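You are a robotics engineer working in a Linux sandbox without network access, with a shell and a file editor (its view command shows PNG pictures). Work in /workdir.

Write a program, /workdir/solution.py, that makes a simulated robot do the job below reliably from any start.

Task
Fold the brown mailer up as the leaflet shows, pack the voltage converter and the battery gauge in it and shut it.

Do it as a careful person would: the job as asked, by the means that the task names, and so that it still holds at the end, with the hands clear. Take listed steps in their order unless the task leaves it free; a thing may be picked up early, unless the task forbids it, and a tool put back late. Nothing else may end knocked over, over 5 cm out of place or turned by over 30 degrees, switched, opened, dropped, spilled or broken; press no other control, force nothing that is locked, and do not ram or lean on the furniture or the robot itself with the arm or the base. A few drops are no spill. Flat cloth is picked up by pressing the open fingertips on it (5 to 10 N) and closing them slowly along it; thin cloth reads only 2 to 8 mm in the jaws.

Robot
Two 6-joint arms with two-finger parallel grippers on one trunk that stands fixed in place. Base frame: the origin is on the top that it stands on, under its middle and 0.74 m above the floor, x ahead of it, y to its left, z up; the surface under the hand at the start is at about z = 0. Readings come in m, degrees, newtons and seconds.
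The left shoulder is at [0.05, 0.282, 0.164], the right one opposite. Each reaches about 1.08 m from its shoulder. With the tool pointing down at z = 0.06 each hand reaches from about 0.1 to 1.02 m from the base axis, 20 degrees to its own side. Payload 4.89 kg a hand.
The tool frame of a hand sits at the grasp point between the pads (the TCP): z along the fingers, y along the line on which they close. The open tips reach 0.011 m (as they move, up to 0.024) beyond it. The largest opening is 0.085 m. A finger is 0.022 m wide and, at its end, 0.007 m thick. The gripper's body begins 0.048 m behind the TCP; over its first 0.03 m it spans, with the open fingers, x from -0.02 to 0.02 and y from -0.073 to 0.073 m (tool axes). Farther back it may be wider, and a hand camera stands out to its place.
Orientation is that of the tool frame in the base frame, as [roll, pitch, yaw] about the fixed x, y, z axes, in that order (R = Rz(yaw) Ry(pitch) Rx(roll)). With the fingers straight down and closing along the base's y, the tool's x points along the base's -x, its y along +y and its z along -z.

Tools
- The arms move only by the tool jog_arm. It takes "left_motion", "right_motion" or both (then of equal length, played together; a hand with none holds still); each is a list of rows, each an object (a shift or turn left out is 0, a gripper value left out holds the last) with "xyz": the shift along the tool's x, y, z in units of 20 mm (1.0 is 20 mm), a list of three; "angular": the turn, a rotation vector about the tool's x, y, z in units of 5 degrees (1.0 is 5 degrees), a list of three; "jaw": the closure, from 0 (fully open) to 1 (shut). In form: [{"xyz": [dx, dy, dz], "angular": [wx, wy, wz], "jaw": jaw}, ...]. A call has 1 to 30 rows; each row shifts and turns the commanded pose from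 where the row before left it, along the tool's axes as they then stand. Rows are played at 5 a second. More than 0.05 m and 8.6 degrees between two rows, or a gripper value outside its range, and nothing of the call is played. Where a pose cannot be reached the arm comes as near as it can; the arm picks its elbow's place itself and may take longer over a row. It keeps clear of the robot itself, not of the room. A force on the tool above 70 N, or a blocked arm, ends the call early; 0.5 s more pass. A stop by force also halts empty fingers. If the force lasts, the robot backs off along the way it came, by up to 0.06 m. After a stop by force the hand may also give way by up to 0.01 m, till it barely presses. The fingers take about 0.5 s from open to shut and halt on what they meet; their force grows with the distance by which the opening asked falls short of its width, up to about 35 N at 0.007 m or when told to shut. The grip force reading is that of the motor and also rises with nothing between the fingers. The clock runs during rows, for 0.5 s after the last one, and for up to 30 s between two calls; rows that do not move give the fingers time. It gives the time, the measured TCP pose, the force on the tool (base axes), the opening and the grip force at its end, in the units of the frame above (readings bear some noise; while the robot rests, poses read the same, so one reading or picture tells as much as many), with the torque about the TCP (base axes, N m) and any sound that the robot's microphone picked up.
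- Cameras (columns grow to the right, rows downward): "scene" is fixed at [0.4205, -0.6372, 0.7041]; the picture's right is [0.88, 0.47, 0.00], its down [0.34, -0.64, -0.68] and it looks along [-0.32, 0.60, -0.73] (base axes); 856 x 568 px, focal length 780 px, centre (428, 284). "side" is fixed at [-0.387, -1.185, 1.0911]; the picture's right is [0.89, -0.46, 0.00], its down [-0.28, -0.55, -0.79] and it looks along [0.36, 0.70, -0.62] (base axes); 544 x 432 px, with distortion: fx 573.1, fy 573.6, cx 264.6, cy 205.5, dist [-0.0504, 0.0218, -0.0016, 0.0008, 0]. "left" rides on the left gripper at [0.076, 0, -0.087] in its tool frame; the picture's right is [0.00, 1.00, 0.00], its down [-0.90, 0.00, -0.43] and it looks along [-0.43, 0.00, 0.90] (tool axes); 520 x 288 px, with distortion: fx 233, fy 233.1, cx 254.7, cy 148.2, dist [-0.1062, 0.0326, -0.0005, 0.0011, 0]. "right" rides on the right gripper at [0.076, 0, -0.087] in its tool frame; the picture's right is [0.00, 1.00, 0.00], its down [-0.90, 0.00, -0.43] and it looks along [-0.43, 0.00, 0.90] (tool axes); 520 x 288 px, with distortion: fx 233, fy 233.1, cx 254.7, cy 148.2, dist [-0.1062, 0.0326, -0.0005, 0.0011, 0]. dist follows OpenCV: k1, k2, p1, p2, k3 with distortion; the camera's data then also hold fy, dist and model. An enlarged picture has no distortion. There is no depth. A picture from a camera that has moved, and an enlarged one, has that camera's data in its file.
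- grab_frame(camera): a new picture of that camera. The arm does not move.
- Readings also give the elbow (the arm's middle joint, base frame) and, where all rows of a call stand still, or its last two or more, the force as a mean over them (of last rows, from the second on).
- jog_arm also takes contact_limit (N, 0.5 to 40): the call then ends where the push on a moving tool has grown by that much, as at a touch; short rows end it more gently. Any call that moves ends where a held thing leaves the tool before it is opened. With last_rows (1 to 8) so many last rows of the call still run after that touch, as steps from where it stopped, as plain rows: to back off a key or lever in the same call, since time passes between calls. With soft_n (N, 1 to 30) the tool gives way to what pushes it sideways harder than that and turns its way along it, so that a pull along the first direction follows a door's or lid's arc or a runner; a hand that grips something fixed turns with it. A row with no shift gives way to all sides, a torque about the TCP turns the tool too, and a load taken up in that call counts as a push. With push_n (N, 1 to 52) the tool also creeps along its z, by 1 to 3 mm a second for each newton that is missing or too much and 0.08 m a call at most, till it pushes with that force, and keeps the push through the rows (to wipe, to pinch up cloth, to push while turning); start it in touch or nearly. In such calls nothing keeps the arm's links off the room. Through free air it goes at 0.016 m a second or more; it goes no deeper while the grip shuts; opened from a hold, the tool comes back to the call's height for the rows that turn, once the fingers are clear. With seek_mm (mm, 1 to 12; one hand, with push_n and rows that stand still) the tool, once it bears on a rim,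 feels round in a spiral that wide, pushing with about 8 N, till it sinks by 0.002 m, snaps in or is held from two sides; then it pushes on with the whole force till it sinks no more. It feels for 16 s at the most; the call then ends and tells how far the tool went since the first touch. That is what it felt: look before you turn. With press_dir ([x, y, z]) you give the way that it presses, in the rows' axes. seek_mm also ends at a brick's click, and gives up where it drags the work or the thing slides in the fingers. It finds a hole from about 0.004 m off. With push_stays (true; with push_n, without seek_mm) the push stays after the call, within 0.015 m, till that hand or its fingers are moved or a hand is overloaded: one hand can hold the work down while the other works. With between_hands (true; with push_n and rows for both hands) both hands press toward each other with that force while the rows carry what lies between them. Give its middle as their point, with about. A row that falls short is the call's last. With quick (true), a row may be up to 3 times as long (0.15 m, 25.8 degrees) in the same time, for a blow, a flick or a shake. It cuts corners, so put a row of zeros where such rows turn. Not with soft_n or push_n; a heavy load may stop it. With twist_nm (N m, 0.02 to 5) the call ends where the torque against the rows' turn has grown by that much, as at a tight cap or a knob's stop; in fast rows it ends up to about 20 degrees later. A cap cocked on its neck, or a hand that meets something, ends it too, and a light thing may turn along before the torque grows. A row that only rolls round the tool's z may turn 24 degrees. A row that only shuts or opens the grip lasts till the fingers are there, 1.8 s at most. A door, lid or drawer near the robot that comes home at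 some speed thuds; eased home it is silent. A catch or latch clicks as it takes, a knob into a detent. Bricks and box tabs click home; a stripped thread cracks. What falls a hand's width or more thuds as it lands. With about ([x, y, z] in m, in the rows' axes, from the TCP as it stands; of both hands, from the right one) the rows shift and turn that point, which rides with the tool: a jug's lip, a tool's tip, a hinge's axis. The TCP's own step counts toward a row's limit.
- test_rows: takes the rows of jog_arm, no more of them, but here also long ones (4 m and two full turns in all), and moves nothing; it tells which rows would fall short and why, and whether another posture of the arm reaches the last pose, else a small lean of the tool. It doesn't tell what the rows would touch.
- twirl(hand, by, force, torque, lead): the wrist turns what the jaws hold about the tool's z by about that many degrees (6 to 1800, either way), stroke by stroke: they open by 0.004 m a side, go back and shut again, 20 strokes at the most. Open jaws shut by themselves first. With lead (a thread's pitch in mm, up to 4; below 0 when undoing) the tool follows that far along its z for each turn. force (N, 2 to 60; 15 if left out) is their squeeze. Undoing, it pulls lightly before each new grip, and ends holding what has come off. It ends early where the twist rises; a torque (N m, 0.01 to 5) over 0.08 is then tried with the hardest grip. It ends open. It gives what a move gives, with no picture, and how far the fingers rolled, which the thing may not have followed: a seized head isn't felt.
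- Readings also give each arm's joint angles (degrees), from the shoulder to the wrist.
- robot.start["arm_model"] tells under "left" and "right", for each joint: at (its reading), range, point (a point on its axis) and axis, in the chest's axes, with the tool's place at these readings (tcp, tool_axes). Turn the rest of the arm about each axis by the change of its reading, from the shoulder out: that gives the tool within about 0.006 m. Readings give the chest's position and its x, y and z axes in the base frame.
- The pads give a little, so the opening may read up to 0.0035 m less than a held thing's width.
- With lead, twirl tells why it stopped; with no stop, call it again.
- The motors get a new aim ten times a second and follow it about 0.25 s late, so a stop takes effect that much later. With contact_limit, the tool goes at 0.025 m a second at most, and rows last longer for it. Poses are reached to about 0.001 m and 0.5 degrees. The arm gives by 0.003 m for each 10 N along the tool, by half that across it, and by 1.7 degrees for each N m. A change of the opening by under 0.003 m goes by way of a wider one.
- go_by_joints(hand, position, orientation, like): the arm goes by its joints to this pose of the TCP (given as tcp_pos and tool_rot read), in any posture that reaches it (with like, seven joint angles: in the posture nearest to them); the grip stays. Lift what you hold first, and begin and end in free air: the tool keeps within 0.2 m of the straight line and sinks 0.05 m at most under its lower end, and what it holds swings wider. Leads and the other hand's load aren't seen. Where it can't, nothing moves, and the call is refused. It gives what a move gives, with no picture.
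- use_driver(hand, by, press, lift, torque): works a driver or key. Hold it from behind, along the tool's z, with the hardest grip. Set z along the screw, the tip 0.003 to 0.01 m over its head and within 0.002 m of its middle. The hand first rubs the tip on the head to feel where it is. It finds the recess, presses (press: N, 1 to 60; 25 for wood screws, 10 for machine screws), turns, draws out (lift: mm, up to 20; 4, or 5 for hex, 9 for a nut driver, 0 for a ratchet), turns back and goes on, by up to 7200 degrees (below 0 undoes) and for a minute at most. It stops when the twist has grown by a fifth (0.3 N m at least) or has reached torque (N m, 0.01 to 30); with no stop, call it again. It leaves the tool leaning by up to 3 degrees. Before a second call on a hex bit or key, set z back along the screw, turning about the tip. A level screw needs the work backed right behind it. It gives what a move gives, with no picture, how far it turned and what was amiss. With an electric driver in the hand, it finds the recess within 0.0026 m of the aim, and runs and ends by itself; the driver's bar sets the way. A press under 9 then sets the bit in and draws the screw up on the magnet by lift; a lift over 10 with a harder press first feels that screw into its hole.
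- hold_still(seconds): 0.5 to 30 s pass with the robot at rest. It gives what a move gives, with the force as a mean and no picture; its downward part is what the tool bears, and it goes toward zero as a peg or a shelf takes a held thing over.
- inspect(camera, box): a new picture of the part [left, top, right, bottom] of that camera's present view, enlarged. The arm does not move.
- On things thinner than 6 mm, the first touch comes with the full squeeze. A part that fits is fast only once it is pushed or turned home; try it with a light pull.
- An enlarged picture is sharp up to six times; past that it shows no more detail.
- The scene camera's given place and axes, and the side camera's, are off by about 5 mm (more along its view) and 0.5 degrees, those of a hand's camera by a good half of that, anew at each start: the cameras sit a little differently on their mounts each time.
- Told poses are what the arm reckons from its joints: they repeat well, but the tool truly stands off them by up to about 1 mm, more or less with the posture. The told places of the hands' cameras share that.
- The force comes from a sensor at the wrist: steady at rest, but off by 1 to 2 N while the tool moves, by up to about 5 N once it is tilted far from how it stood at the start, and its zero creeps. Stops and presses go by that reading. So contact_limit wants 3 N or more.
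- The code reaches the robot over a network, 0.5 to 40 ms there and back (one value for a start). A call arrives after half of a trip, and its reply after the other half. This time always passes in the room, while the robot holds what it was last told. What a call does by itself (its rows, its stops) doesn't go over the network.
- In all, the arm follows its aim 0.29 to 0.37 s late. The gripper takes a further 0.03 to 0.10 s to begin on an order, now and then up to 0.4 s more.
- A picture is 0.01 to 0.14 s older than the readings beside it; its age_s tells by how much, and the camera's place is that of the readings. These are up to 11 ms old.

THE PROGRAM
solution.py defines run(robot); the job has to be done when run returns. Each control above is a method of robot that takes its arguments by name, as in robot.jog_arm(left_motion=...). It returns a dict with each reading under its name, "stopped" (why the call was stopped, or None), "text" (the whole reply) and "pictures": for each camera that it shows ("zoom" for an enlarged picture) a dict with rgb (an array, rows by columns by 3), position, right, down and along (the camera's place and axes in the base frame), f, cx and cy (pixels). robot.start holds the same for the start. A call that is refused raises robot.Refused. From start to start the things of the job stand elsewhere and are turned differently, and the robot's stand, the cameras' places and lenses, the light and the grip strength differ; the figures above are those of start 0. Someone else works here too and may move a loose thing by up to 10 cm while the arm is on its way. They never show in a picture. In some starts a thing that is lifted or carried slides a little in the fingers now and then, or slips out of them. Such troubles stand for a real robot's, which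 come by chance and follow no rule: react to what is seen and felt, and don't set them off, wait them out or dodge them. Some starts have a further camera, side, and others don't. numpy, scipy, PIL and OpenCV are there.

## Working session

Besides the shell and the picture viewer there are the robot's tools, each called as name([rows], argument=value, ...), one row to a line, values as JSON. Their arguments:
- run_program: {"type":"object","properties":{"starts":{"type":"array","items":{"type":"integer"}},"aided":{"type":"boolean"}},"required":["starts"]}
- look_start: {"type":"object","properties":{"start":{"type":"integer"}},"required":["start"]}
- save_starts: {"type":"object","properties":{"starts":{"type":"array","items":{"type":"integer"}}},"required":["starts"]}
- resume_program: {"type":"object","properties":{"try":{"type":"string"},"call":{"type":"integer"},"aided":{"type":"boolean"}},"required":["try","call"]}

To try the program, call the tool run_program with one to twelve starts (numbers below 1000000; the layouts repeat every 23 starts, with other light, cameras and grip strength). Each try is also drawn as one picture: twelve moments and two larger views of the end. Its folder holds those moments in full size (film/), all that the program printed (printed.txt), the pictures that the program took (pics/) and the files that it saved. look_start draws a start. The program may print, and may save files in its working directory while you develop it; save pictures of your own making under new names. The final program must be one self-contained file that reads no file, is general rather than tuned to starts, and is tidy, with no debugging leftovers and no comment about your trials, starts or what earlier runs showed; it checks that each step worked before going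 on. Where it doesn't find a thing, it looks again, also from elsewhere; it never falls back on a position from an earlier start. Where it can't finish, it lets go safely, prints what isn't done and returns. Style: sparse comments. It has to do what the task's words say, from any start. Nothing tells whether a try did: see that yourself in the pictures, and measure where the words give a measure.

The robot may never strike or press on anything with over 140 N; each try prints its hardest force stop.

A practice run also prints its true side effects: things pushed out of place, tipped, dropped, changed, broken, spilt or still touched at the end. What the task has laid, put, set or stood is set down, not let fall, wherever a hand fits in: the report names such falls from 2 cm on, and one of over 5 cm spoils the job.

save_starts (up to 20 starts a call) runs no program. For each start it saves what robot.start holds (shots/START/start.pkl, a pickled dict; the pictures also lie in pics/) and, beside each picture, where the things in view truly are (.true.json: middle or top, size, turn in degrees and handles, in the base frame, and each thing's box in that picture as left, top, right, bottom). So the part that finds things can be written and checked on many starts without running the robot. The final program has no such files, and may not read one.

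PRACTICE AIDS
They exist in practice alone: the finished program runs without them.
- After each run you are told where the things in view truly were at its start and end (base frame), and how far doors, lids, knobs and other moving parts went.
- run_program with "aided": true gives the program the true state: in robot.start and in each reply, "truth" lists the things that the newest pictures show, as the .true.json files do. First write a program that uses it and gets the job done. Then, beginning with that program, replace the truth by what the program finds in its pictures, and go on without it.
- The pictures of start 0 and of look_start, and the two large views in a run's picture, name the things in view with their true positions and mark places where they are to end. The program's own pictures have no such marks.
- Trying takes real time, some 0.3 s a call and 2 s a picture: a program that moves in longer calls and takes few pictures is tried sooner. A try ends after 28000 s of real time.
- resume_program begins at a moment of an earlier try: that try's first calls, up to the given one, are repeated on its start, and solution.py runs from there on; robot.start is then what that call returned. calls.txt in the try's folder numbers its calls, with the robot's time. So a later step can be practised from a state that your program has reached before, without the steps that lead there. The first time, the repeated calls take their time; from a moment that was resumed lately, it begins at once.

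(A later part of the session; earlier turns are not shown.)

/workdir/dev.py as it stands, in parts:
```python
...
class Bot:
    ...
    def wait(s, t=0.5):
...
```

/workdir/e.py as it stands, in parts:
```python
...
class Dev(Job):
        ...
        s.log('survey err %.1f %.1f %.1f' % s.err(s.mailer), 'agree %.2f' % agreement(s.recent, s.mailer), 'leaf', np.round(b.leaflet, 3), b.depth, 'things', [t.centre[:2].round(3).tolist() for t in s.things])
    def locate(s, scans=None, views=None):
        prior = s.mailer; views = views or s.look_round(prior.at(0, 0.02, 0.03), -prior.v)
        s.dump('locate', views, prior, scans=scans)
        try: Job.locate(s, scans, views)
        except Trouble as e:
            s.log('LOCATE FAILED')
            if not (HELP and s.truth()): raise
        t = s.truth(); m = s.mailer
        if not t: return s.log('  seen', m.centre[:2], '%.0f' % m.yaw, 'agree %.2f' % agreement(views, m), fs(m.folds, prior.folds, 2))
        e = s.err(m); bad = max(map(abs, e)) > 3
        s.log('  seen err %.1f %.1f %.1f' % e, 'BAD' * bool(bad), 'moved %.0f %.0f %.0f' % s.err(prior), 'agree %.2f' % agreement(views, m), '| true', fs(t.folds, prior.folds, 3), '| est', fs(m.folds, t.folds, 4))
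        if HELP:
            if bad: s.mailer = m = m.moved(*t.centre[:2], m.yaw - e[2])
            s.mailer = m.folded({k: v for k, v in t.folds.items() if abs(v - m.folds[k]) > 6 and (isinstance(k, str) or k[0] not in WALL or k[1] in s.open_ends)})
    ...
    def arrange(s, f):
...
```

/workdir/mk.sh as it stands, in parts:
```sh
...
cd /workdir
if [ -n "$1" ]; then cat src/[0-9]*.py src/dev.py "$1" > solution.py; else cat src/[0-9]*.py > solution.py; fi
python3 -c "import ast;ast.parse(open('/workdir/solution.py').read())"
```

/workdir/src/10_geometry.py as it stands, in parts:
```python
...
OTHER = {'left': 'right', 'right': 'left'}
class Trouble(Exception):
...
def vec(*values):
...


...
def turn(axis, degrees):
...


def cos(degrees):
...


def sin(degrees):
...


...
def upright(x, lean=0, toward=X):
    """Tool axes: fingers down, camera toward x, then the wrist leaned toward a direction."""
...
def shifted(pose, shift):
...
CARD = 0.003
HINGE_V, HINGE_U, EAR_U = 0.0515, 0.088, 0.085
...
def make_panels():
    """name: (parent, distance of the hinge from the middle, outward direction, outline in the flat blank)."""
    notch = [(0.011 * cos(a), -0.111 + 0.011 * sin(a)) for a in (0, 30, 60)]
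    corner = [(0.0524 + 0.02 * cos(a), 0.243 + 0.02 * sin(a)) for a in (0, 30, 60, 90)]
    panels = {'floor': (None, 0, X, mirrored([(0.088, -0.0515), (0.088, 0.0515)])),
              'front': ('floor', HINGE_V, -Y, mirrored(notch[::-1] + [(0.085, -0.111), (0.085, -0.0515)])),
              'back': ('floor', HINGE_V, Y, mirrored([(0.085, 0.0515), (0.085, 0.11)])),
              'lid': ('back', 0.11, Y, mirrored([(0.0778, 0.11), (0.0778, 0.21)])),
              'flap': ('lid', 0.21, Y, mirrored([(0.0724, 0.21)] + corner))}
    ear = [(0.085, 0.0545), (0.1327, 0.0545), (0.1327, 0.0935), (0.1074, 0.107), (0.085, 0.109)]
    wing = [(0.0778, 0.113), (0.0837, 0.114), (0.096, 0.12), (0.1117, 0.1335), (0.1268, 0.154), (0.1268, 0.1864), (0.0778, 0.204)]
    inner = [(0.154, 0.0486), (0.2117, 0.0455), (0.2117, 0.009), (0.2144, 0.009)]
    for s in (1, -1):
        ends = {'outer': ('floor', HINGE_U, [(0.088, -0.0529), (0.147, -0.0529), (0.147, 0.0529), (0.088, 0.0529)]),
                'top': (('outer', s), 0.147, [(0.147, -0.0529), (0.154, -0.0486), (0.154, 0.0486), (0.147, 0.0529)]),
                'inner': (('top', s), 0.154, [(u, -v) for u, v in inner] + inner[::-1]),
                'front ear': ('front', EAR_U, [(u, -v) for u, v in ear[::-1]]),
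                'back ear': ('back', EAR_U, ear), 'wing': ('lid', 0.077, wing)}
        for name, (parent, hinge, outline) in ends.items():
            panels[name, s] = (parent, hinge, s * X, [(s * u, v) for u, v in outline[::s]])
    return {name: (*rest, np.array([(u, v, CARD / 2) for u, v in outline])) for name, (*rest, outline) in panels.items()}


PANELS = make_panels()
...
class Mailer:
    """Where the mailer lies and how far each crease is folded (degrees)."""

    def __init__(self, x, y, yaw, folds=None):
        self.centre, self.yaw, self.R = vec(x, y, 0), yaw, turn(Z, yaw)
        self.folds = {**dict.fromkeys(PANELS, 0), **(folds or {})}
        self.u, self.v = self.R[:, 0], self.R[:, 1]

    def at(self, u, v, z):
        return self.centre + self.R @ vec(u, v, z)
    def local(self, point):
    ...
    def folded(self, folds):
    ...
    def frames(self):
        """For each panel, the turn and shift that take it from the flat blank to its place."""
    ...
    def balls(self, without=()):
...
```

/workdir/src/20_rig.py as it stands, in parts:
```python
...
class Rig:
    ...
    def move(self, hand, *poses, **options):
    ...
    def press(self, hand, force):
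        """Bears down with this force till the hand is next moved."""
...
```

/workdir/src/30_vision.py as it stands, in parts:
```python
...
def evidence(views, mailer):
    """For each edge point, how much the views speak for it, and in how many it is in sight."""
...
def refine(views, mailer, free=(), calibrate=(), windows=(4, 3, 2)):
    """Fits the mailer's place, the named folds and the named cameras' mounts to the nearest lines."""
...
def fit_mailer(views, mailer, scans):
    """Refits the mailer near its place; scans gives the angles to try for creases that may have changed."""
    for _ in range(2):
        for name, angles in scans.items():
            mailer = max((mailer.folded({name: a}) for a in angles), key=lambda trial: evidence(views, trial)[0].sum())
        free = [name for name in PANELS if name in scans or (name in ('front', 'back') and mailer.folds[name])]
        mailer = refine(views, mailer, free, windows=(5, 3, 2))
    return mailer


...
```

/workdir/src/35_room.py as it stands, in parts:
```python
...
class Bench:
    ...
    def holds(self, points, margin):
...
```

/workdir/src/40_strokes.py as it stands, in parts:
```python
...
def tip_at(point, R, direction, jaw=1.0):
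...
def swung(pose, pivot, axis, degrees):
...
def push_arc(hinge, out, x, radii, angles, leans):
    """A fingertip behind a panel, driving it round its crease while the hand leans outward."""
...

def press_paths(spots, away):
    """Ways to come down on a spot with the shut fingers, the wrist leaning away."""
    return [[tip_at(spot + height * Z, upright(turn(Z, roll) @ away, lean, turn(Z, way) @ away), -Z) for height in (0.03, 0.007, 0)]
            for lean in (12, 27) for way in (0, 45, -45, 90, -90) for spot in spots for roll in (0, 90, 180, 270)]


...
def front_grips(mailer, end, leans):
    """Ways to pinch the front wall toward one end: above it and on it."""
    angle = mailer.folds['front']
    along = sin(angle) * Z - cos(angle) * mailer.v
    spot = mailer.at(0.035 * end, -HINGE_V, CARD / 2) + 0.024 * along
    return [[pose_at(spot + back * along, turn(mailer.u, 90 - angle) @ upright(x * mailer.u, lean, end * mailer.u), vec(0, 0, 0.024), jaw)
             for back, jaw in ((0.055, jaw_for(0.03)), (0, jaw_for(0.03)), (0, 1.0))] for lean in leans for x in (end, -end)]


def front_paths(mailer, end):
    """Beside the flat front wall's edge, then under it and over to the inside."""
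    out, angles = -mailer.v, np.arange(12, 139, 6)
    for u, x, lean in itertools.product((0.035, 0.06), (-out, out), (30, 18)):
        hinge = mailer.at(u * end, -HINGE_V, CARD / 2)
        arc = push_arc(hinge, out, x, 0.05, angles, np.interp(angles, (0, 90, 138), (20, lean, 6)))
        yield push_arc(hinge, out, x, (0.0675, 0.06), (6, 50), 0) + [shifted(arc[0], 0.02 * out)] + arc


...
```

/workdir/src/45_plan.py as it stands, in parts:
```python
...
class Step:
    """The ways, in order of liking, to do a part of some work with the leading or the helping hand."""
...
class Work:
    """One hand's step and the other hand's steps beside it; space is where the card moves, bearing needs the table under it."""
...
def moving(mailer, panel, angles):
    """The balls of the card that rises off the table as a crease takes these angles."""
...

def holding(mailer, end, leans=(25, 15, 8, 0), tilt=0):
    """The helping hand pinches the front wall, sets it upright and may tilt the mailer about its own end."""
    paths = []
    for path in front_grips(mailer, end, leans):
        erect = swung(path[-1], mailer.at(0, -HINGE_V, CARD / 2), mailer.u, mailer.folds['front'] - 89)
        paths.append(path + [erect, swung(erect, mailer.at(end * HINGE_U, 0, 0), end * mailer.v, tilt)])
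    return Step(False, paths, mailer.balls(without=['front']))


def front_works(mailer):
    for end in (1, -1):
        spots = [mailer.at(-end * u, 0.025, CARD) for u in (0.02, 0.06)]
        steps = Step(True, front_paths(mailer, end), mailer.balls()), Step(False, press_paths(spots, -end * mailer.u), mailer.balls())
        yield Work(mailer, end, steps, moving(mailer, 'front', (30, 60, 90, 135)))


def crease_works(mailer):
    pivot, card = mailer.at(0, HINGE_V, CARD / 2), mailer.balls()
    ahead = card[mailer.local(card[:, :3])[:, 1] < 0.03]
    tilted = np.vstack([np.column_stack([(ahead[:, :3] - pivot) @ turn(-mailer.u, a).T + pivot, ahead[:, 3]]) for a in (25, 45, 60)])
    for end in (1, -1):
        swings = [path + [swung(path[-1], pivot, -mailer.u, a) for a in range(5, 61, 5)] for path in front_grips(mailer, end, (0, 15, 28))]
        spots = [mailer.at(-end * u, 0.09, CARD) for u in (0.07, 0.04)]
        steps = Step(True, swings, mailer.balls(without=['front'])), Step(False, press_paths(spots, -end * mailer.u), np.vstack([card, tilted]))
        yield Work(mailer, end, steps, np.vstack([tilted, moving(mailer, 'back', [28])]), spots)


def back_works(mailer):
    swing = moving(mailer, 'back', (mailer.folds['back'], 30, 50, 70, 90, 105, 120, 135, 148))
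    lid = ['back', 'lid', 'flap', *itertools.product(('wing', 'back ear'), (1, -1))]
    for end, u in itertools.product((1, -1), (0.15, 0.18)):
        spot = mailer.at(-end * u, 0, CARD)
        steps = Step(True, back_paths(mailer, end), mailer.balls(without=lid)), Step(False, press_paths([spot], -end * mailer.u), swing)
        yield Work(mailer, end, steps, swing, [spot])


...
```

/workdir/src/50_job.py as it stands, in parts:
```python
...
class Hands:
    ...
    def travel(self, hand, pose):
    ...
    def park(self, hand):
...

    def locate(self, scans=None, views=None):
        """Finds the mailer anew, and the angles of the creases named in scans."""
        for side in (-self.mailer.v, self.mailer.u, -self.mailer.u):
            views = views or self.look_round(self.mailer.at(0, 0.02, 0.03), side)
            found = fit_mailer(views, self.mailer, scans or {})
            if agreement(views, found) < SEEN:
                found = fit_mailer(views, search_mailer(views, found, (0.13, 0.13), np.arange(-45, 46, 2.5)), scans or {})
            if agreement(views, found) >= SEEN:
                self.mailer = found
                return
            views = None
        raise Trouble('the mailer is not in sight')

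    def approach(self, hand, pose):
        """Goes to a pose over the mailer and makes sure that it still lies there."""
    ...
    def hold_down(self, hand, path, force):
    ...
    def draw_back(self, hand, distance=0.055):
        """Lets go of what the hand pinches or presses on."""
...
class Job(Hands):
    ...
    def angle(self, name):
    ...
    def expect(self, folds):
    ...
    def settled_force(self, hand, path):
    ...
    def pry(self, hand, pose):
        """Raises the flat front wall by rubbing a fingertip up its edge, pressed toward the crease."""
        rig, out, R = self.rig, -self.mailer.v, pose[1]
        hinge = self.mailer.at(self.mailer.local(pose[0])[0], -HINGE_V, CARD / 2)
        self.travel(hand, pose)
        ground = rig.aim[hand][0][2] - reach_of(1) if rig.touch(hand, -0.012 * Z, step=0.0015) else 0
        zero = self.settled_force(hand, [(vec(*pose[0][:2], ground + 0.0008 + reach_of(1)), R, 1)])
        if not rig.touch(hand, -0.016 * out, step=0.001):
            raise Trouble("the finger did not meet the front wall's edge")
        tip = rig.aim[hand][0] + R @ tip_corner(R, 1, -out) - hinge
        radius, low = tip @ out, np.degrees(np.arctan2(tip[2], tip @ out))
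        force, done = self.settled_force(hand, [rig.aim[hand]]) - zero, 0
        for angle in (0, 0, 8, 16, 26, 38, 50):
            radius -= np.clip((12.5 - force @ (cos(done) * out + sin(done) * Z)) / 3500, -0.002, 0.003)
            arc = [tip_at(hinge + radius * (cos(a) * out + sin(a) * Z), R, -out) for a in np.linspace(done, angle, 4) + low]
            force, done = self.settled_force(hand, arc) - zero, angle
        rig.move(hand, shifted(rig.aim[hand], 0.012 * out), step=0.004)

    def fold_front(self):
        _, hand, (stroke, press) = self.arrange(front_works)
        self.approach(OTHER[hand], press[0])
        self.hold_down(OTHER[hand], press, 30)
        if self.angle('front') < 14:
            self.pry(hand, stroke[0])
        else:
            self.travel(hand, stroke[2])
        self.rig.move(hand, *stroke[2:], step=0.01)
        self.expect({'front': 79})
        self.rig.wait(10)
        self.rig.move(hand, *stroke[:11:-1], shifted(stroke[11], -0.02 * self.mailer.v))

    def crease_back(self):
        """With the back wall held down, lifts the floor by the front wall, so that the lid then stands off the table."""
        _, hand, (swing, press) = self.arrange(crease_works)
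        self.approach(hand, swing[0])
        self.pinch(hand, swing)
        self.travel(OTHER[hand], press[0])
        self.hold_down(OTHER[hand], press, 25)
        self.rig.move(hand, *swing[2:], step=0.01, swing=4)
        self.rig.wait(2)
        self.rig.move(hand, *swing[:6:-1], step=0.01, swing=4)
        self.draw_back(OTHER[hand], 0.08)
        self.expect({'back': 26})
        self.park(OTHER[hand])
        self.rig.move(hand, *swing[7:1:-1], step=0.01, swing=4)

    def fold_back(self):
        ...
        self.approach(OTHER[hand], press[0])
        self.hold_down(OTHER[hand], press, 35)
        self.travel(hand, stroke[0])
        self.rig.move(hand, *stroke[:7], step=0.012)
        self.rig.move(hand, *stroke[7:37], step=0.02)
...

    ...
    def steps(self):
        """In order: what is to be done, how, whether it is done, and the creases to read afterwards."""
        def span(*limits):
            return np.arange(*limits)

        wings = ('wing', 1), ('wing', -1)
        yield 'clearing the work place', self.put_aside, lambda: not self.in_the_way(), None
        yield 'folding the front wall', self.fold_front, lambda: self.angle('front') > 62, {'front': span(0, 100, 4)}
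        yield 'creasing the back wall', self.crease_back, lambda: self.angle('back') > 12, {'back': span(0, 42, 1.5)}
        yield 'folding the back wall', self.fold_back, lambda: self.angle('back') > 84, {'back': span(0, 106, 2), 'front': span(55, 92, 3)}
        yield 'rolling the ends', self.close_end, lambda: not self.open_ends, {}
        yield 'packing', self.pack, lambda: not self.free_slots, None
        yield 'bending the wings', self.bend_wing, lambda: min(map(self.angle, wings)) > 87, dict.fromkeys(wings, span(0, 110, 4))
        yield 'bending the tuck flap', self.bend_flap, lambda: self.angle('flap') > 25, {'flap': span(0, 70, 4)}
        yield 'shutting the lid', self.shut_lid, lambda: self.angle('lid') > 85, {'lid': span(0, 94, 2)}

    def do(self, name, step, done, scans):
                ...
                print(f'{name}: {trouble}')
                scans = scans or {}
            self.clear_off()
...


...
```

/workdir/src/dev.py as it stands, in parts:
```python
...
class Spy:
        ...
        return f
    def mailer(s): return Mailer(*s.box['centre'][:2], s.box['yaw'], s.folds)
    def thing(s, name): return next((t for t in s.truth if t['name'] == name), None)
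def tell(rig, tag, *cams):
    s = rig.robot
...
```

```bash
cd /workdir && sed -n 18,28p runs/045_start1/trace.txt | cut -c1-200; echo; grep -n "front=" runs/045_start20/trace.txt | head -1; sed -n 21,42p runs/045_start20/trace.txt | cut -c1-200
```

```text
26 71 j R=20  | r [-52.6, 28.3, 58.6] o0.0 F[0.6, 0.5, -0.2] | box 0.217 -0.124 0.002 110.0 0 
28 72 j R=1  | r [-52.7, 28.2, 37.0] o0.0 F[1.2, 0.6, 0.2] | box 0.217 -0.124 0.002 110.0 0 
29 74 j R=8 contact_l=4.0 STOP | r [-52.9, 28.0, 28.2] o0.0 F[1.4, 1.0, 2.3] | box 0.217 -0.124 0.002 110.0 0 
30 76 j R=6 push_n=30 push_stay=True  | r [-53.0, 27.7, 27.3] o0.0 F[2.6, 8.0, 28.4] | box 0.217 -0.124 0.002 110.0 0 
31 82 j L=24  | l [59.0, -130.2, 31.2] o0.0 F[0.2, 0.0, 0.4] | r [-52.7, 28.4, 27.3] o0.0 F[2.3, 8.5, 31.1] | box 0.218 -0.124 0.002 110.0 0 
32 84 j L=8 contact_l=4.0 STOP | l [57.9, -130.5, 24.3] o0.0 F[0.6, -0.5, 0.7] | r [-53.6, 28.7, 27.3] o0.0 F[2.4, 8.9, 31.2] | box 0.218 -0.123 0.002 110.0 0 
33 85 j L=3  | l [57.4, -130.1, 25.0] o0.0 F[0.6, -0.4, 0.2] | r [-53.7, 28.6, 27.3] o0.0 F[2.4, 8.5, 31.4] | box 0.218 -0.123 0.002 110.0 0 
34 88 j L=16 contact_l=4.0 STOP | l [57.5, -121.3, 25.5] o0.0 F[0.2, -0.7, 0.2] | r [-53.6, 28.5, 27.3] o0.0 F[2.2, 8.4, 30.9] | box 0.218 -0.123 0.002 110.0 0 
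35 89 j L=3  | l [57.5, -121.5, 25.5] o0.0 F[0.2, -0.5, 0.2] | r [-53.6, 28.4, 27.3] o0.0 F[2.0, 8.3, 30.7] | box 0.218 -0.123 0.002 110.0 0 
36 91 j L=6  | l [57.6, -121.8, 25.3] o0.0 F[-1.1, -5.3, 1.2] | r [-53.9, 27.5, 27.3] o0.0 F[1.9, 8.0, 30.8] | box 0.217 -0.123 0.002 110.0 0 
37 93 j L=6  | l [56.6, -121.1, 25.2] o0.0 F[2.7, -8.9, 0.3] | r [-53.5, 28.7, 27.3] o0.0 F[1.9, 8.2, 31.2] | box 0.217 -0.123 0.002 111.0 0 

31:40 98 j L=6  | l [32.8, -120.6, 31.5] o0.0 F[3.2, -8.3, -1.1] | r [-58.8, 30.1, 24.3] o0.0 F[-4.8, -0.5, 29.5] | box 0.175 -0.096 0.002 60.0 0 front=7
30 74 j R=8 contact_l=4.0 STOP | r [-60.2, 29.2, 25.9] o0.0 F[-1.3, 0.5, 1.9] | box 0.177 -0.098 0.002 58.0 0 
31 76 j R=6 push_n=30 push_stay=True  | r [-60.2, 29.4, 24.2] o0.0 F[-8.2, -2.9, 27.9] | box 0.177 -0.098 0.002 58.0 0 
32 83 j L=30  | l [73.8, -117.8, 81.7] o5.3 F[0.1, 0.3, 0.0] | r [-60.0, 29.5, 24.1] o0.0 F[-7.8, -2.5, 30.7] | box 0.177 -0.098 0.002 58.0 0 
33 85 j L=4  | l [35.8, -129.9, 32.2] o0.0 F[-0.3, 0.1, -0.2] | r [-60.0, 29.5, 24.1] o0.0 F[-7.9, -3.0, 30.7] | box 0.177 -0.098 0.002 58.0 0 
34 87 j L=8 contact_l=4.0 STOP | l [35.8, -129.4, 23.7] o0.0 F[-0.2, 0.5, 0.6] | r [-59.9, 29.6, 24.1] o0.0 F[-7.9, -2.5, 30.6] | box 0.177 -0.098 0.002 58.0 0 
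35 88 j L=3  | l [35.3, -130.1, 24.9] o0.0 F[-0.2, 0.5, 0.1] | r [-59.8, 29.6, 24.1] o0.0 F[-7.7, -2.7, 30.6] | box 0.177 -0.098 0.002 58.0 0 
36 91 j L=17 contact_l=4.0 STOP | l [35.0, -120.6, 24.7] o0.0 F[0.1, -0.1, -0.2] | r [-59.8, 29.6, 24.4] o0.0 F[-7.2, -2.3, 30.3] | box 0.177 -0.098 0.002 58.0 0 
37 93 j L=3  | l [35.0, -120.8, 24.8] o0.0 F[0.2, -0.1, 0.0] | r [-59.8, 29.6, 24.4] o0.0 F[-6.9, -2.1, 30.4] | box 0.177 -0.098 0.002 58.0 0 
38 94 j L=6  | l [33.5, -121.4, 25.4] o0.0 F[0.1, -5.1, 0.3] | r [-59.4, 29.5, 24.4] o0.0 F[-6.4, -1.0, 30.0] | box 0.176 -0.097 0.002 59.0 0 
39 96 j L=6  | l [33.7, -120.9, 24.9] o0.0 F[1.9, -7.3, 0.3] | r [-59.8, 29.5, 24.3] o0.0 F[-5.8, -0.0, 29.8] | box 0.176 -0.096 0.002 59.0 0 
40 98 j L=6  | l [32.8, -120.6, 31.5] o0.0 F[3.2, -8.3, -1.1] | r [-58.8, 30.1, 24.3] o0.0 F[-4.8, -0.5, 29.5] | box 0.175 -0.096 0.002 60.0 0 front=7
41 100 j L=6  | l [31.7, -119.2, 39.0] o0.0 F[4.2, -9.8, -1.5] | r [-59.7, 29.8, 24.3] o0.0 F[-5.5, 3.3, 29.4] | box 0.175 -0.095 0.002 60.0 0 front=14
42 102 j L=6  | l [32.8, -116.4, 47.1] o0.0 F[4.0, -10.7, 0.0] | r [-59.2, 29.1, 24.3] o0.0 F[-5.1, 4.3, 29.2] | box 0.174 -0.095 0.002 60.0 0 front=22
43 104 j L=6  | l [32.3, -110.7, 57.4] o0.0 F[4.1, -10.8, 2.6] | r [-59.1, 29.2, 24.3] o0.0 F[-4.7, 4.4, 29.0] | box 0.174 -0.095 0.002 60.0 0 front=32
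44 105 j L=6  | l [32.4, -104.3, 65.5] o0.0 F[3.8, -11.6, 5.9] | r [-59.1, 29.2, 24.3] o0.0 F[-5.2, 4.8, 29.0] | box 0.174 -0.095 0.002 60.0 0 front=43
45 107 j L=4  | l [30.9, -111.6, 61.6] o0.0 F[0.1, 0.6, 0.2] | r [-59.1, 29.2, 24.3] o0.0 F[-5.2, 4.8, 29.1] | box 0.174 -0.095 0.002 60.0 0 front=17
46 113 j L=29  | l [32.2, -35.8, 61.3] o0.0 F[-0.7, -1.6, 2.7] | r [-59.8, 28.6, 24.3] o0.0 F[-4.5, 4.1, 29.2] | box 0.174 -0.094 0.002 60.0 0 front=130
47 124 h seconds=10  | l [32.3, -35.6, 60.9] o0.0 F[-1.0, -1.0, 2.8] | r [-59.7, 28.4, 24.3] o0.0 F[-4.1, 3.7, 28.8] | box 0.174 -0.094 0.002 60.0 0 front=130
48 127 j L=14  | l [29.4, -124.9, 60.7] o0.0 F[-0.5, 0.9, 1.7] | r [-59.7, 28.4, 24.3] o0.0 F[-3.6, 3.3, 28.8] | box 0.174 -0.094 0.002 60.0 0 front=77
49 128 j R=3  | l [29.3, -124.7, 60.6] o0.0 F[-0.1, 0.8, 1.6] | r [-61.3, 51.7, 64.6] o0.0 F[-1.3, -0.1, 0.2] | box 0.174 -0.094 0.002 60.0 0 front=77
50 136 j L=30  | r [-60.9, 51.7, 64.6] o0.0 F[-1.7, 0.2, 0.5] | box 0.174 -0.094 0.002 60.0 0 front=77
51 138 j L=4  | r [-61.0, 51.6, 64.6] o0.0 F[-1.5, 0.0, 0.4] | box 0.174 -0.094 0.002 60.0 0 front=77
```

```bash
cd /workdir && awk '$1>=83 && $1<=103' runs/045_start20/trace.txt | cut -c1-210
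```

```text
83 220 j L=10 contact_l=12  | l [42.9, -63.4, 47.5] o30.0 F[-0.4, -1.0, 1.3] | box 0.23 -0.105 0.002 15.0 0 front=77
84 221 j L=2  | l [42.9, -63.4, 47.5] o2.7 F[-0.8, -0.6, 1.5] | box 0.23 -0.105 0.002 15.0 0 front=76
85 230 j R=30  | l [42.5, -63.2, 47.5] o2.7 F[-0.4, -0.2, 1.1] | r [-27.2, 117.9, 89.3] o0.0 F[-0.8, -0.8, 1.1] | box 0.23 -0.105 0.002 15.0 0 front=76
86 231 j R=3  | l [42.5, -63.3, 47.5] o2.7 F[0.0, 0.0, 0.8] | r [-42.6, 87.7, 61.0] o0.0 F[-1.5, -0.6, 1.3] | box 0.23 -0.105 0.002 15.0 0 front=76
87 232 j R=1  | l [42.5, -63.3, 47.5] o2.7 F[-0.4, -0.2, 1.0] | r [-41.2, 87.2, 38.1] o0.0 F[-1.8, -1.1, 1.0] | box 0.23 -0.105 0.002 15.0 0 front=76
88 234 j R=8 contact_l=4.0 STOP | l [42.5, -63.2, 47.5] o2.7 F[-0.7, -0.0, 0.8] | r [-41.2, 87.4, 28.5] o0.0 F[-0.9, -1.3, 2.8] | box 0.23 -0.105 0.002 15.0 0 front=76
89 236 j R=6 push_n=25 push_stay=True  | l [42.5, -63.2, 47.5] o2.7 F[-0.6, -0.2, 0.9] | r [-41.2, 87.8, 27.2] o0.0 F[-3.7, -7.5, 25.7] | box 0.23 -0.105 0.002 15.0 0 front=76
90 242 j L=25  | l [42.8, 7.6, 123.9] o2.7 F[3.4, -4.3, -1.7] | r [-40.9, 62.2, 27.2] o0.0 F[-4.3, -6.3, 25.9] | box 0.223 -0.08 0.046 15.0 59 front=76 back=59
91 244 h seconds=2  | l [42.7, 7.6, 123.9] o2.7 F[3.9, -4.3, -1.3] | r [-40.9, 62.2, 27.2] o0.0 F[-4.0, -6.2, 25.8] | box 0.223 -0.08 0.046 15.0 59 front=76 back=59
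92 248 j L=15  | l [42.6, -37.9, 92.1] o2.7 F[0.7, -0.3, 0.1] | r [-40.5, 82.8, 27.2] o0.0 F[-4.2, -5.9, 25.5] | box 0.228 -0.1 0.023 15.0 25 front=76 back=25
93 249 j R=4  | l [41.9, -37.0, 92.3] o2.7 F[0.5, -1.7, 0.5] | r [-66.8, 108.4, 91.1] o0.0 F[-0.9, -1.2, 0.3] | box 0.229 -0.101 0.024 15.0 25 front=76 back=25
94 258 j R=30  | l [42.9, -37.3, 92.3] o2.7 F[-0.2, -1.6, 0.5] | box 0.228 -0.101 0.024 15.0 25 front=76 back=25
95 265 j R=30  | l [42.9, -37.3, 92.3] o2.7 F[-0.1, -1.8, 0.4] | box 0.228 -0.101 0.024 15.0 25 front=76 back=25
96 266 j R=1  | l [41.9, -37.0, 92.3] o2.7 F[0.1, -2.0, 0.5] | box 0.229 -0.101 0.024 15.0 25 front=76 back=25
97 269 j L=11  | l [43.1, -62.7, 48.7] o2.7 F[-0.7, -0.6, 1.5] | box 0.229 -0.106 0.002 15.0 0 front=75 back=24
98 270 j L=2  | l [42.9, -63.7, 48.6] o30.0 F[-0.6, -0.6, 1.5] | box 0.229 -0.105 0.01 15.0 9 front=75 back=24
99 271 j L=3  | l [51.6, -51.1, 99.7] o30.0 F[-0.4, -0.6, 0.9] | box 0.243 -0.126 0.023 13.0 25 front=73 back=24
100 277 j L=27  | box 0.262 -0.086 0.025 27.0 27 front=73 back=24
101 284 j L=30  | l [21.2, 1.2, 292.0] o83.2 F[0.2, 0.4, -0.1] | box 0.262 -0.086 0.025 27.0 27 front=73 back=26
102 285 j L=4  | l [-6.6, -27.1, 285.7] o83.2 F[-0.1, 0.3, 0.4] | box 0.262 -0.086 0.025 27.0 27 front=73 back=26
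103 286 j L=1  | l [-7.9, -24.5, 286.6] o83.2 F[-0.5, -0.1, 0.3] | box 0.262 -0.086 0.025 27.0 27 front=73 back=26
```

View /workdir/runs/045_start20/film.png

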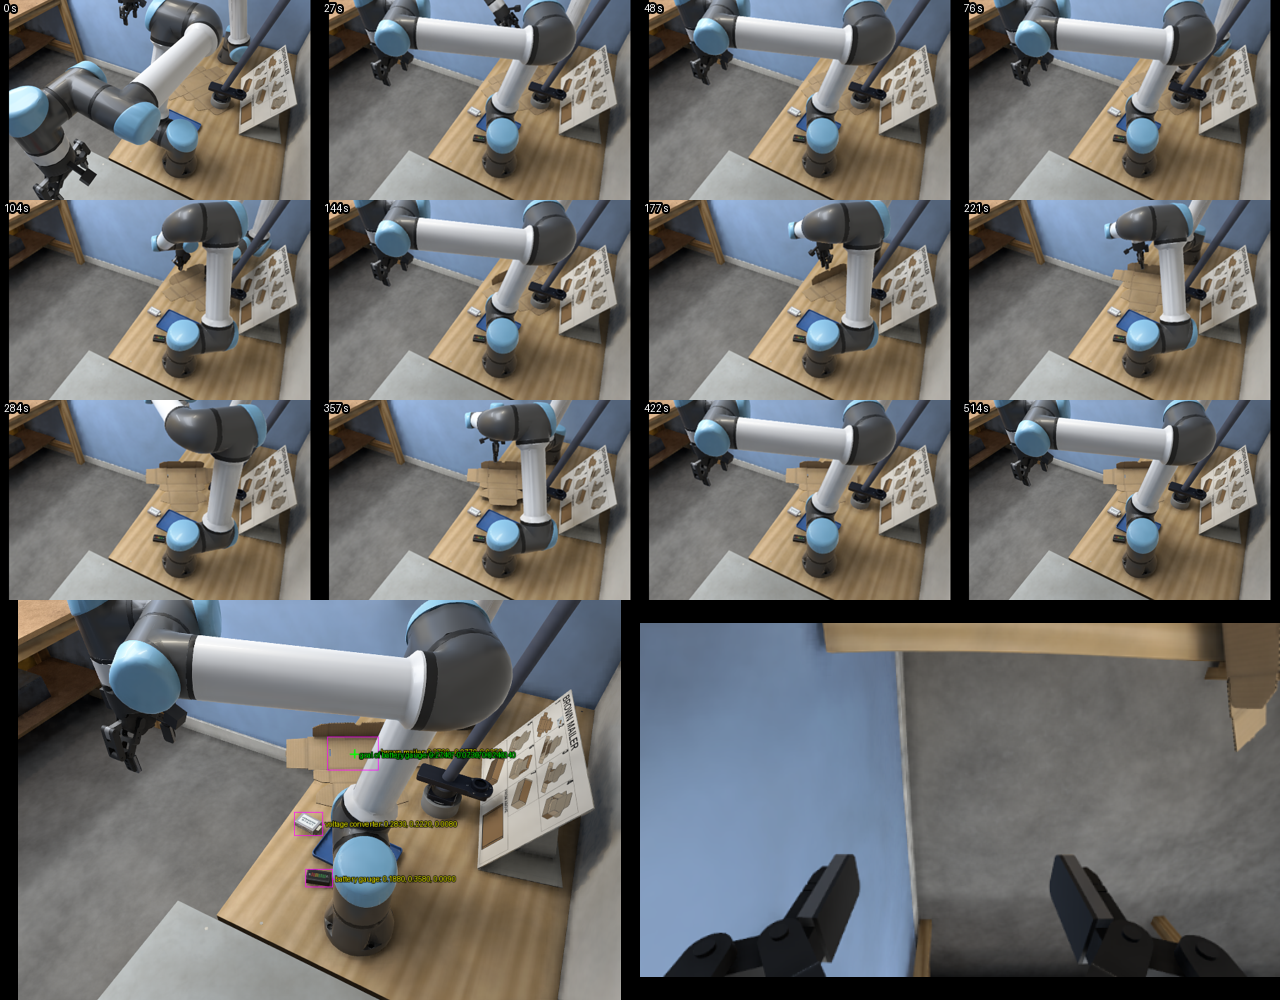

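```bash
cd /workdir
python - <<'E'
def sub(f, a, b, n=1):
    s=open(f).read(); assert a in s, (f, a); open(f,'w').write(s.replace(a,b) if n==0 else s.replace(a,b,n))
g='src/10_geometry.py'
sub(g,"'floor': (None, 0, X,","'floor': (None, HINGE_V, Y,")
sub(g,'''"""Where the mailer lies and how far each crease is folded (degrees)."""''','''"""Where the mailer lies and how far each crease is folded (degrees); the floor's is minus the back's while it rests on its lid."""''')
v='src/30_vision.py'
sub(v,'''    """Refits the mailer near its place; scans gives the angles to try for creases that may have changed."""
    for _ in range(2):
        for name, angles in scans.items():
            mailer = max((mailer.folded({name: a}) for a in angles), key=lambda trial: evidence(views, trial)[0].sum())
        free = [name for name in PANELS if name in scans or (name in ('front', 'back') and mailer.folds[name])]
        mailer = refine(views, mailer, free, windows=(5, 3, 2))
    return mailer
''','''    """Refits the mailer near its place; each scan lists folds of which one holds."""
    names = {'floor', 'front', 'back', *(name for scan in scans for name in scan[0])}
    for _ in range(2):
        for scan in scans:
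            mailer = max(map(mailer.folded, scan), key=lambda trial: evidence(views, trial)[0].sum())
        mailer = refine(views, mailer, [name for name in PANELS if name in names and mailer.folds[name]], windows=(5, 3, 2))
    return mailer
''')
s='src/40_strokes.py'
sub(s,'''    angle = mailer.folds['front']
    along = sin(angle) * Z - cos(angle) * mailer.v
    spot = mailer.at(0.035 * end, -HINGE_V, CARD / 2) + 0.024 * along
''','''    (R, shift), angle = mailer.frames()['front'], mailer.folds['front'] - mailer.folds['floor']
    along, spot = -R[:, 1], R @ vec(0.035 * end, -HINGE_V - 0.024, CARD / 2) + shift
''')
sub(s,'''def front_paths(mailer, end):
    """Beside the flat front wall's edge, then under it and over to the inside."""
    out, angles = -mailer.v, np.arange(12, 139, 6)
''','''def pry_paths(mailer, u):
    """Beside the flat front wall's edge, and up with it."""
    out = -mailer.v
    return [push_arc(mailer.at(u, -HINGE_V, CARD / 2), out, x, (0.0675, 0.06, 0.06), (6, 0, 50), 0) for x in (out, -out)]


def front_paths(mailer, end):
    """Under the raised front wall and over to the inside."""
    out, angles = -mailer.v, np.linspace(max(10, mailer.folds['front'] - 10), 138, 22)
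''')
sub(s,'''        yield push_arc(hinge, out, x, (0.0675, 0.06), (6, 50), 0) + [shifted(arc[0], 0.02 * out)] + arc
''','''        yield [shifted(arc[0], 0.02 * out)] + arc
''')
sub(s,"def press_paths(spots, away):","def press_paths(spots, away, height=0.03):")
sub(s,"[[tip_at(spot + height * Z, upright(turn(Z, roll) @ away, lean, turn(Z, way) @ away), -Z) for height in (0.03, 0.007, 0)]","[[tip_at(spot + z * Z, upright(turn(Z, roll) @ away, lean, turn(Z, way) @ away), -Z) for z in (height, 0.007, 0)]")
p='src/45_plan.py'
sub(p,'''    for end in (1, -1):
        spots = [mailer.at(-end * u, 0.025, CARD) for u in (0.02, 0.06)]
        steps = Step(True, front_paths(mailer, end), mailer.balls()), Step(False, press_paths(spots, -end * mailer.u), mailer.balls())
        yield Work(mailer, end, steps, moving(mailer, 'front', (30, 60, 90, 135)))
''','''    """The wall is pried up in line with the hand that holds the floor down, else the blank would turn about that hand."""
    swing, card = moving(mailer, 'front', (30, 60, 90, 135)), mailer.balls(without=['front'])
    for u, end in itertools.product((0.03, 0.06), (1, -1)):
        steps = [Step(False, press_paths([mailer.at(-end * u, 0.02, CARD)], -end * mailer.u), np.vstack([card, swing])),
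                 Step(True, pry_paths(mailer, -end * u), card), Step(True, front_paths(mailer, end), card)]
        yield Work(mailer, end, steps, swing)
''')
sub(p,'''    pivot, card = mailer.at(0, HINGE_V, CARD / 2), mailer.balls()
    ahead = card[mailer.local(card[:, :3])[:, 1] < 0.03]
    tilted = np.vstack([np.column_stack([(ahead[:, :3] - pivot) @ turn(-mailer.u, a).T + pivot, ahead[:, 3]]) for a in (25, 45, 60)])
    for end in (1, -1):
        swings = [path + [swung(path[-1], pivot, -mailer.u, a) for a in range(5, 61, 5)] for path in front_grips(mailer, end, (0, 15, 28))]
        spots = [mailer.at(-end * u, 0.09, CARD) for u in (0.07, 0.04)]
        steps = Step(True, swings, mailer.balls(without=['front'])), Step(False, press_paths(spots, -end * mailer.u), np.vstack([card, tilted]))
        yield Work(mailer, end, steps, np.vstack([tilted, moving(mailer, 'back', [28])]), spots)
''','''    pivot, angles = mailer.at(0, HINGE_V, CARD / 2), np.arange(5, 56, 5) + mailer.folds['floor']
    tilted = np.vstack([mailer.folded(tipped(a)).balls() for a in (20, 40, 55)])
    for end in (1, -1):
        swings = [path + [swung(path[-1], pivot, -mailer.u, max(0, a)) for a in angles] for path in front_grips(mailer, end, (0, 15, 28))]
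        spots = [mailer.at(-end * u, 0.09, CARD) for u in (0.07, 0.04)]
        steps = Step(True, swings, mailer.balls(without=['front'])), Step(False, press_paths(spots, -end * mailer.u), tilted)
        yield Work(mailer, end, steps, tilted[tilted[:, 2] > 0.008], spots)
''')
sub(p,'''def holding(mailer,''','''def tipped(back):
    """With its back wall only a little up, the mailer rests on its lid."""
    return {'back': back, 'floor': -back}


def holding(mailer,''')
sub(p,'''def back_works(mailer):
''','''def back_works(mailer):
    height, mailer = 0.03 - 0.07 * sin(mailer.folds['floor']), mailer.folded({'floor': 0})
''')
sub(p,"press_paths([spot], -end * mailer.u), swing)","press_paths([spot], -end * mailer.u, height), swing)")
j='src/50_job.py'
sub(j,"def locate(self, scans=None, views=None):","def locate(self, scans=(), views=None):")
sub(j,"scans or {})","scans)",0)
sub(j,"scans = scans or {}","scans = scans or []")
sub(j,'''        _, hand, (stroke, press) = self.arrange(front_works)
        self.approach(OTHER[hand], press[0])
        self.hold_down(OTHER[hand], press, 30)
        if self.angle('front') < 14:
            self.pry(hand, stroke[0])
        else:
            self.travel(hand, stroke[2])
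        self.rig.move(hand, *stroke[2:], step=0.01)
        self.expect({'front': 79})
        self.rig.wait(10)
        self.rig.move(hand, *stroke[:11:-1], shifted(stroke[11], -0.02 * self.mailer.v))
''','''        _, hand, (press, pry, stroke) = self.arrange(front_works)
        self.approach(OTHER[hand], press[0])
        self.hold_down(OTHER[hand], press, 32)
        if self.angle('front') < 14:
            self.pry(hand, pry[0])
        self.travel(hand, stroke[0])
        self.rig.move(hand, *stroke, step=0.01)
        self.expect({'front': 77})
        self.rig.wait(10)
        self.rig.move(hand, *stroke[:9:-1], shifted(stroke[9], -0.02 * self.mailer.v))
''')
sub(j,'''            force, done = self.settled_force(hand, arc) - zero, angle
        rig.move(hand, shifted(rig.aim[hand], 0.012 * out), step=0.004)
''','''            force, done = self.settled_force(hand, arc) - zero, angle
            if angle and np.linalg.norm(force) < 3:
                raise Trouble("the finger lost the front wall's edge")
        rig.move(hand, shifted(rig.aim[hand], 0.028 * out), step=0.005)
        self.expect({'front': 17})
''')
sub(j,'''        self.rig.move(hand, *swing[:6:-1], step=0.01, swing=4)
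        self.draw_back(OTHER[hand], 0.08)
        self.expect({'back': 26})
        self.park(OTHER[hand])
        self.rig.move(hand, *swing[7:1:-1], step=0.01, swing=4)
''','''        self.rig.move(hand, *swing[:5:-1], step=0.01, swing=4)
        self.expect(tipped(21))
''')
sub(j,'''        self.hold_down(OTHER[hand], press, 35)
''','''        self.hold_down(OTHER[hand], press, 35)
        self.expect({'floor': 0})
''')
sub(j,'''        def span(*limits):
            return np.arange(*limits)

        wings = ('wing', 1), ('wing', -1)
''','''        def scan(name, *limits):
            return [{name: angle} for angle in np.arange(*limits)]

        wings = ('wing', 1), ('wing', -1)
        backs = [tipped(angle) for angle in np.arange(0, 40, 1.5)] + [{'back': angle, 'floor': 0} for angle in np.arange(26, 106, 2)]
''')
sub(j,"{'front': span(0, 100, 4)}","[scan('front', 0, 100, 4)]")
sub(j,"{'back': span(0, 42, 1.5)}","[backs]")
sub(j,"{'back': span(0, 106, 2), 'front': span(55, 92, 3)}","[backs, scan('front', 55, 92, 3)]")
sub(j,"lambda: not self.open_ends, {}","lambda: not self.open_ends, []")
sub(j,"dict.fromkeys(wings, span(0, 110, 4))","[scan(wing, 0, 110, 4) for wing in wings]")
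sub(j,"{'flap': span(0, 70, 4)}","[scan('flap', 0, 70, 4)]")
sub(j,"{'lid': span(0, 94, 2)}","[scan('lid', 0, 94, 2)]")
sub('src/dev.py',"    def mailer(s): return Mailer(*s.box['centre'][:2], s.box['yaw'], s.folds)","""    def mailer(s):
        t = s.box['tilt'] if 3 < s.folds.get('back', 0) < 65 and s.box['tilt'] > 2 else 0
        return Mailer(*(vec(*s.box['centre']) - turn(Z, s.box['yaw'])[:, 1] * HINGE_V * (1 - cos(t)))[:2], s.box['yaw'], {**s.folds, 'floor': -t})""")
sub('e.py',"def locate(s, scans=None,","def locate(s, scans=(),")
E
cat dry.py; ./mk.sh e.py
```

```text
"""offline dry run on the surveyed benches: no pictures, nominal folds"""
import sys, traceback
exec(open('/workdir/solution.py').read())
from fake import Fake
B=pickle.load(open('benches.pkl','rb'))
class Dry(Job):
    def snap(s,hand): return None
    def confirm(s,hand): pass
    def look(s,hand,*a,**k):
        s.snap=lambda h:1; r=Job.look(s,hand,*a,**k)
        if not r: s.out.append('NOLOOK')
        return r
    def locate(s,scans=None,views=None): s.look_round(s.mailer.at(0,.02,.03),-s.mailer.v)
    def pry(s,hand,pose): s.travel(hand,pose)
    def pinch(s,hand,path): s.rig.move(hand,path[1]); s.rig.grip(hand,1)
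    def slide(s,place,hand,path):
        s.out.append('->%s(%.0f,%.0f,%.0f)'%(hand[0],*place.centre[:2]*100,place.yaw)); s.rig.press=lambda *a:0; Job.slide(s,place,hand,path)
    def arrange(s,f):
        w,h,p=Job.arrange(s,f); r=w.choose(h,s.mailer,s.room(),s.bench,-1,.02)[0]
        s.out.append('%s%s%.0f'%(h[0].upper(),'-0+'[w.end+1],r*1000)); return w,h,p
    def carry_thing(s,thing,spots,height):
        way=max(s.transfers(thing,spots,height),key=lambda w:w[0],default=None)
        if way is None: raise Trouble('no transfer')
        r,hand,grip,spot=way; s.travel(hand,grip[0]); b=thing.balls(.009,.01); s.things.remove(thing)
        s.load=np.column_stack([(b[:,:3]-grip[1][0])@grip[1][1],b[:,3]]); s.travel(hand,set_down(grip[1],thing,spot,height)[0]); s.load=None
        s.out.append('[%s%.0f (%.0f,%.0f)]'%(hand[0],r*1000,*spot.centre[:2]*100)); return spot
def dry(n):
    f=Fake(n); j=Dry(f); o=B[n]; j.out=[]; t=time.time()
    for h in SIDE: f.put(h,REST[h])
    j.rig=Rig(f); j.rig.touch=lambda hand,shift,**k: j.rig.go(hand,shifted(j.rig.aim[hand],shift*.5))
    go=j.rig.go; j.rig.go=lambda *a,contact_limit=None,**k: go(*a,**k)
    op=j.rig.opening; j.rig.opening=lambda h: .0095 if j.rig.aim[h][2]==1 and abs(abs(j.mailer.local(j.rig.aim[h][0])[0])-.085)<.006 else op(h)
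    j.mailer=Mailer(*o['m']); j.bench=b=Bench.__new__(Bench); b.__dict__.update(o['bench']); b.tray=Block(*o['tray'])
    j.fixed=np.vstack([b.leaflet_balls(),b.tray.balls(.006,.006,hollow=True)]); j.things=[Block(*t) for t in o['things'] if abs(t[0][1])<.38][:2]
    try:
        for name,step,done,scans in j.steps():
            j.out.append('| '+name.split()[0][:2]+name.split()[-1][:2])
            while not done():
                step(); j.clear_off()
                if scans is not None: j.locate()
    except Trouble as e: j.out.append('FAIL '+str(e)+' @'+'<'.join(x.name for x in traceback.extract_tb(e.__traceback__)[::-1][1:4]))
    print(n,'(%.0f,%.0f,%.0f)'%(o['m'][0]*100,o['m'][1]*100,o['m'][2]),*j.out,'cpu %.0f t %.0f'%(time.time()-t,f.t),flush=True)
    return j
if __name__=='__main__':
    for n in map(int,sys.argv[1:]): dry(n)
```

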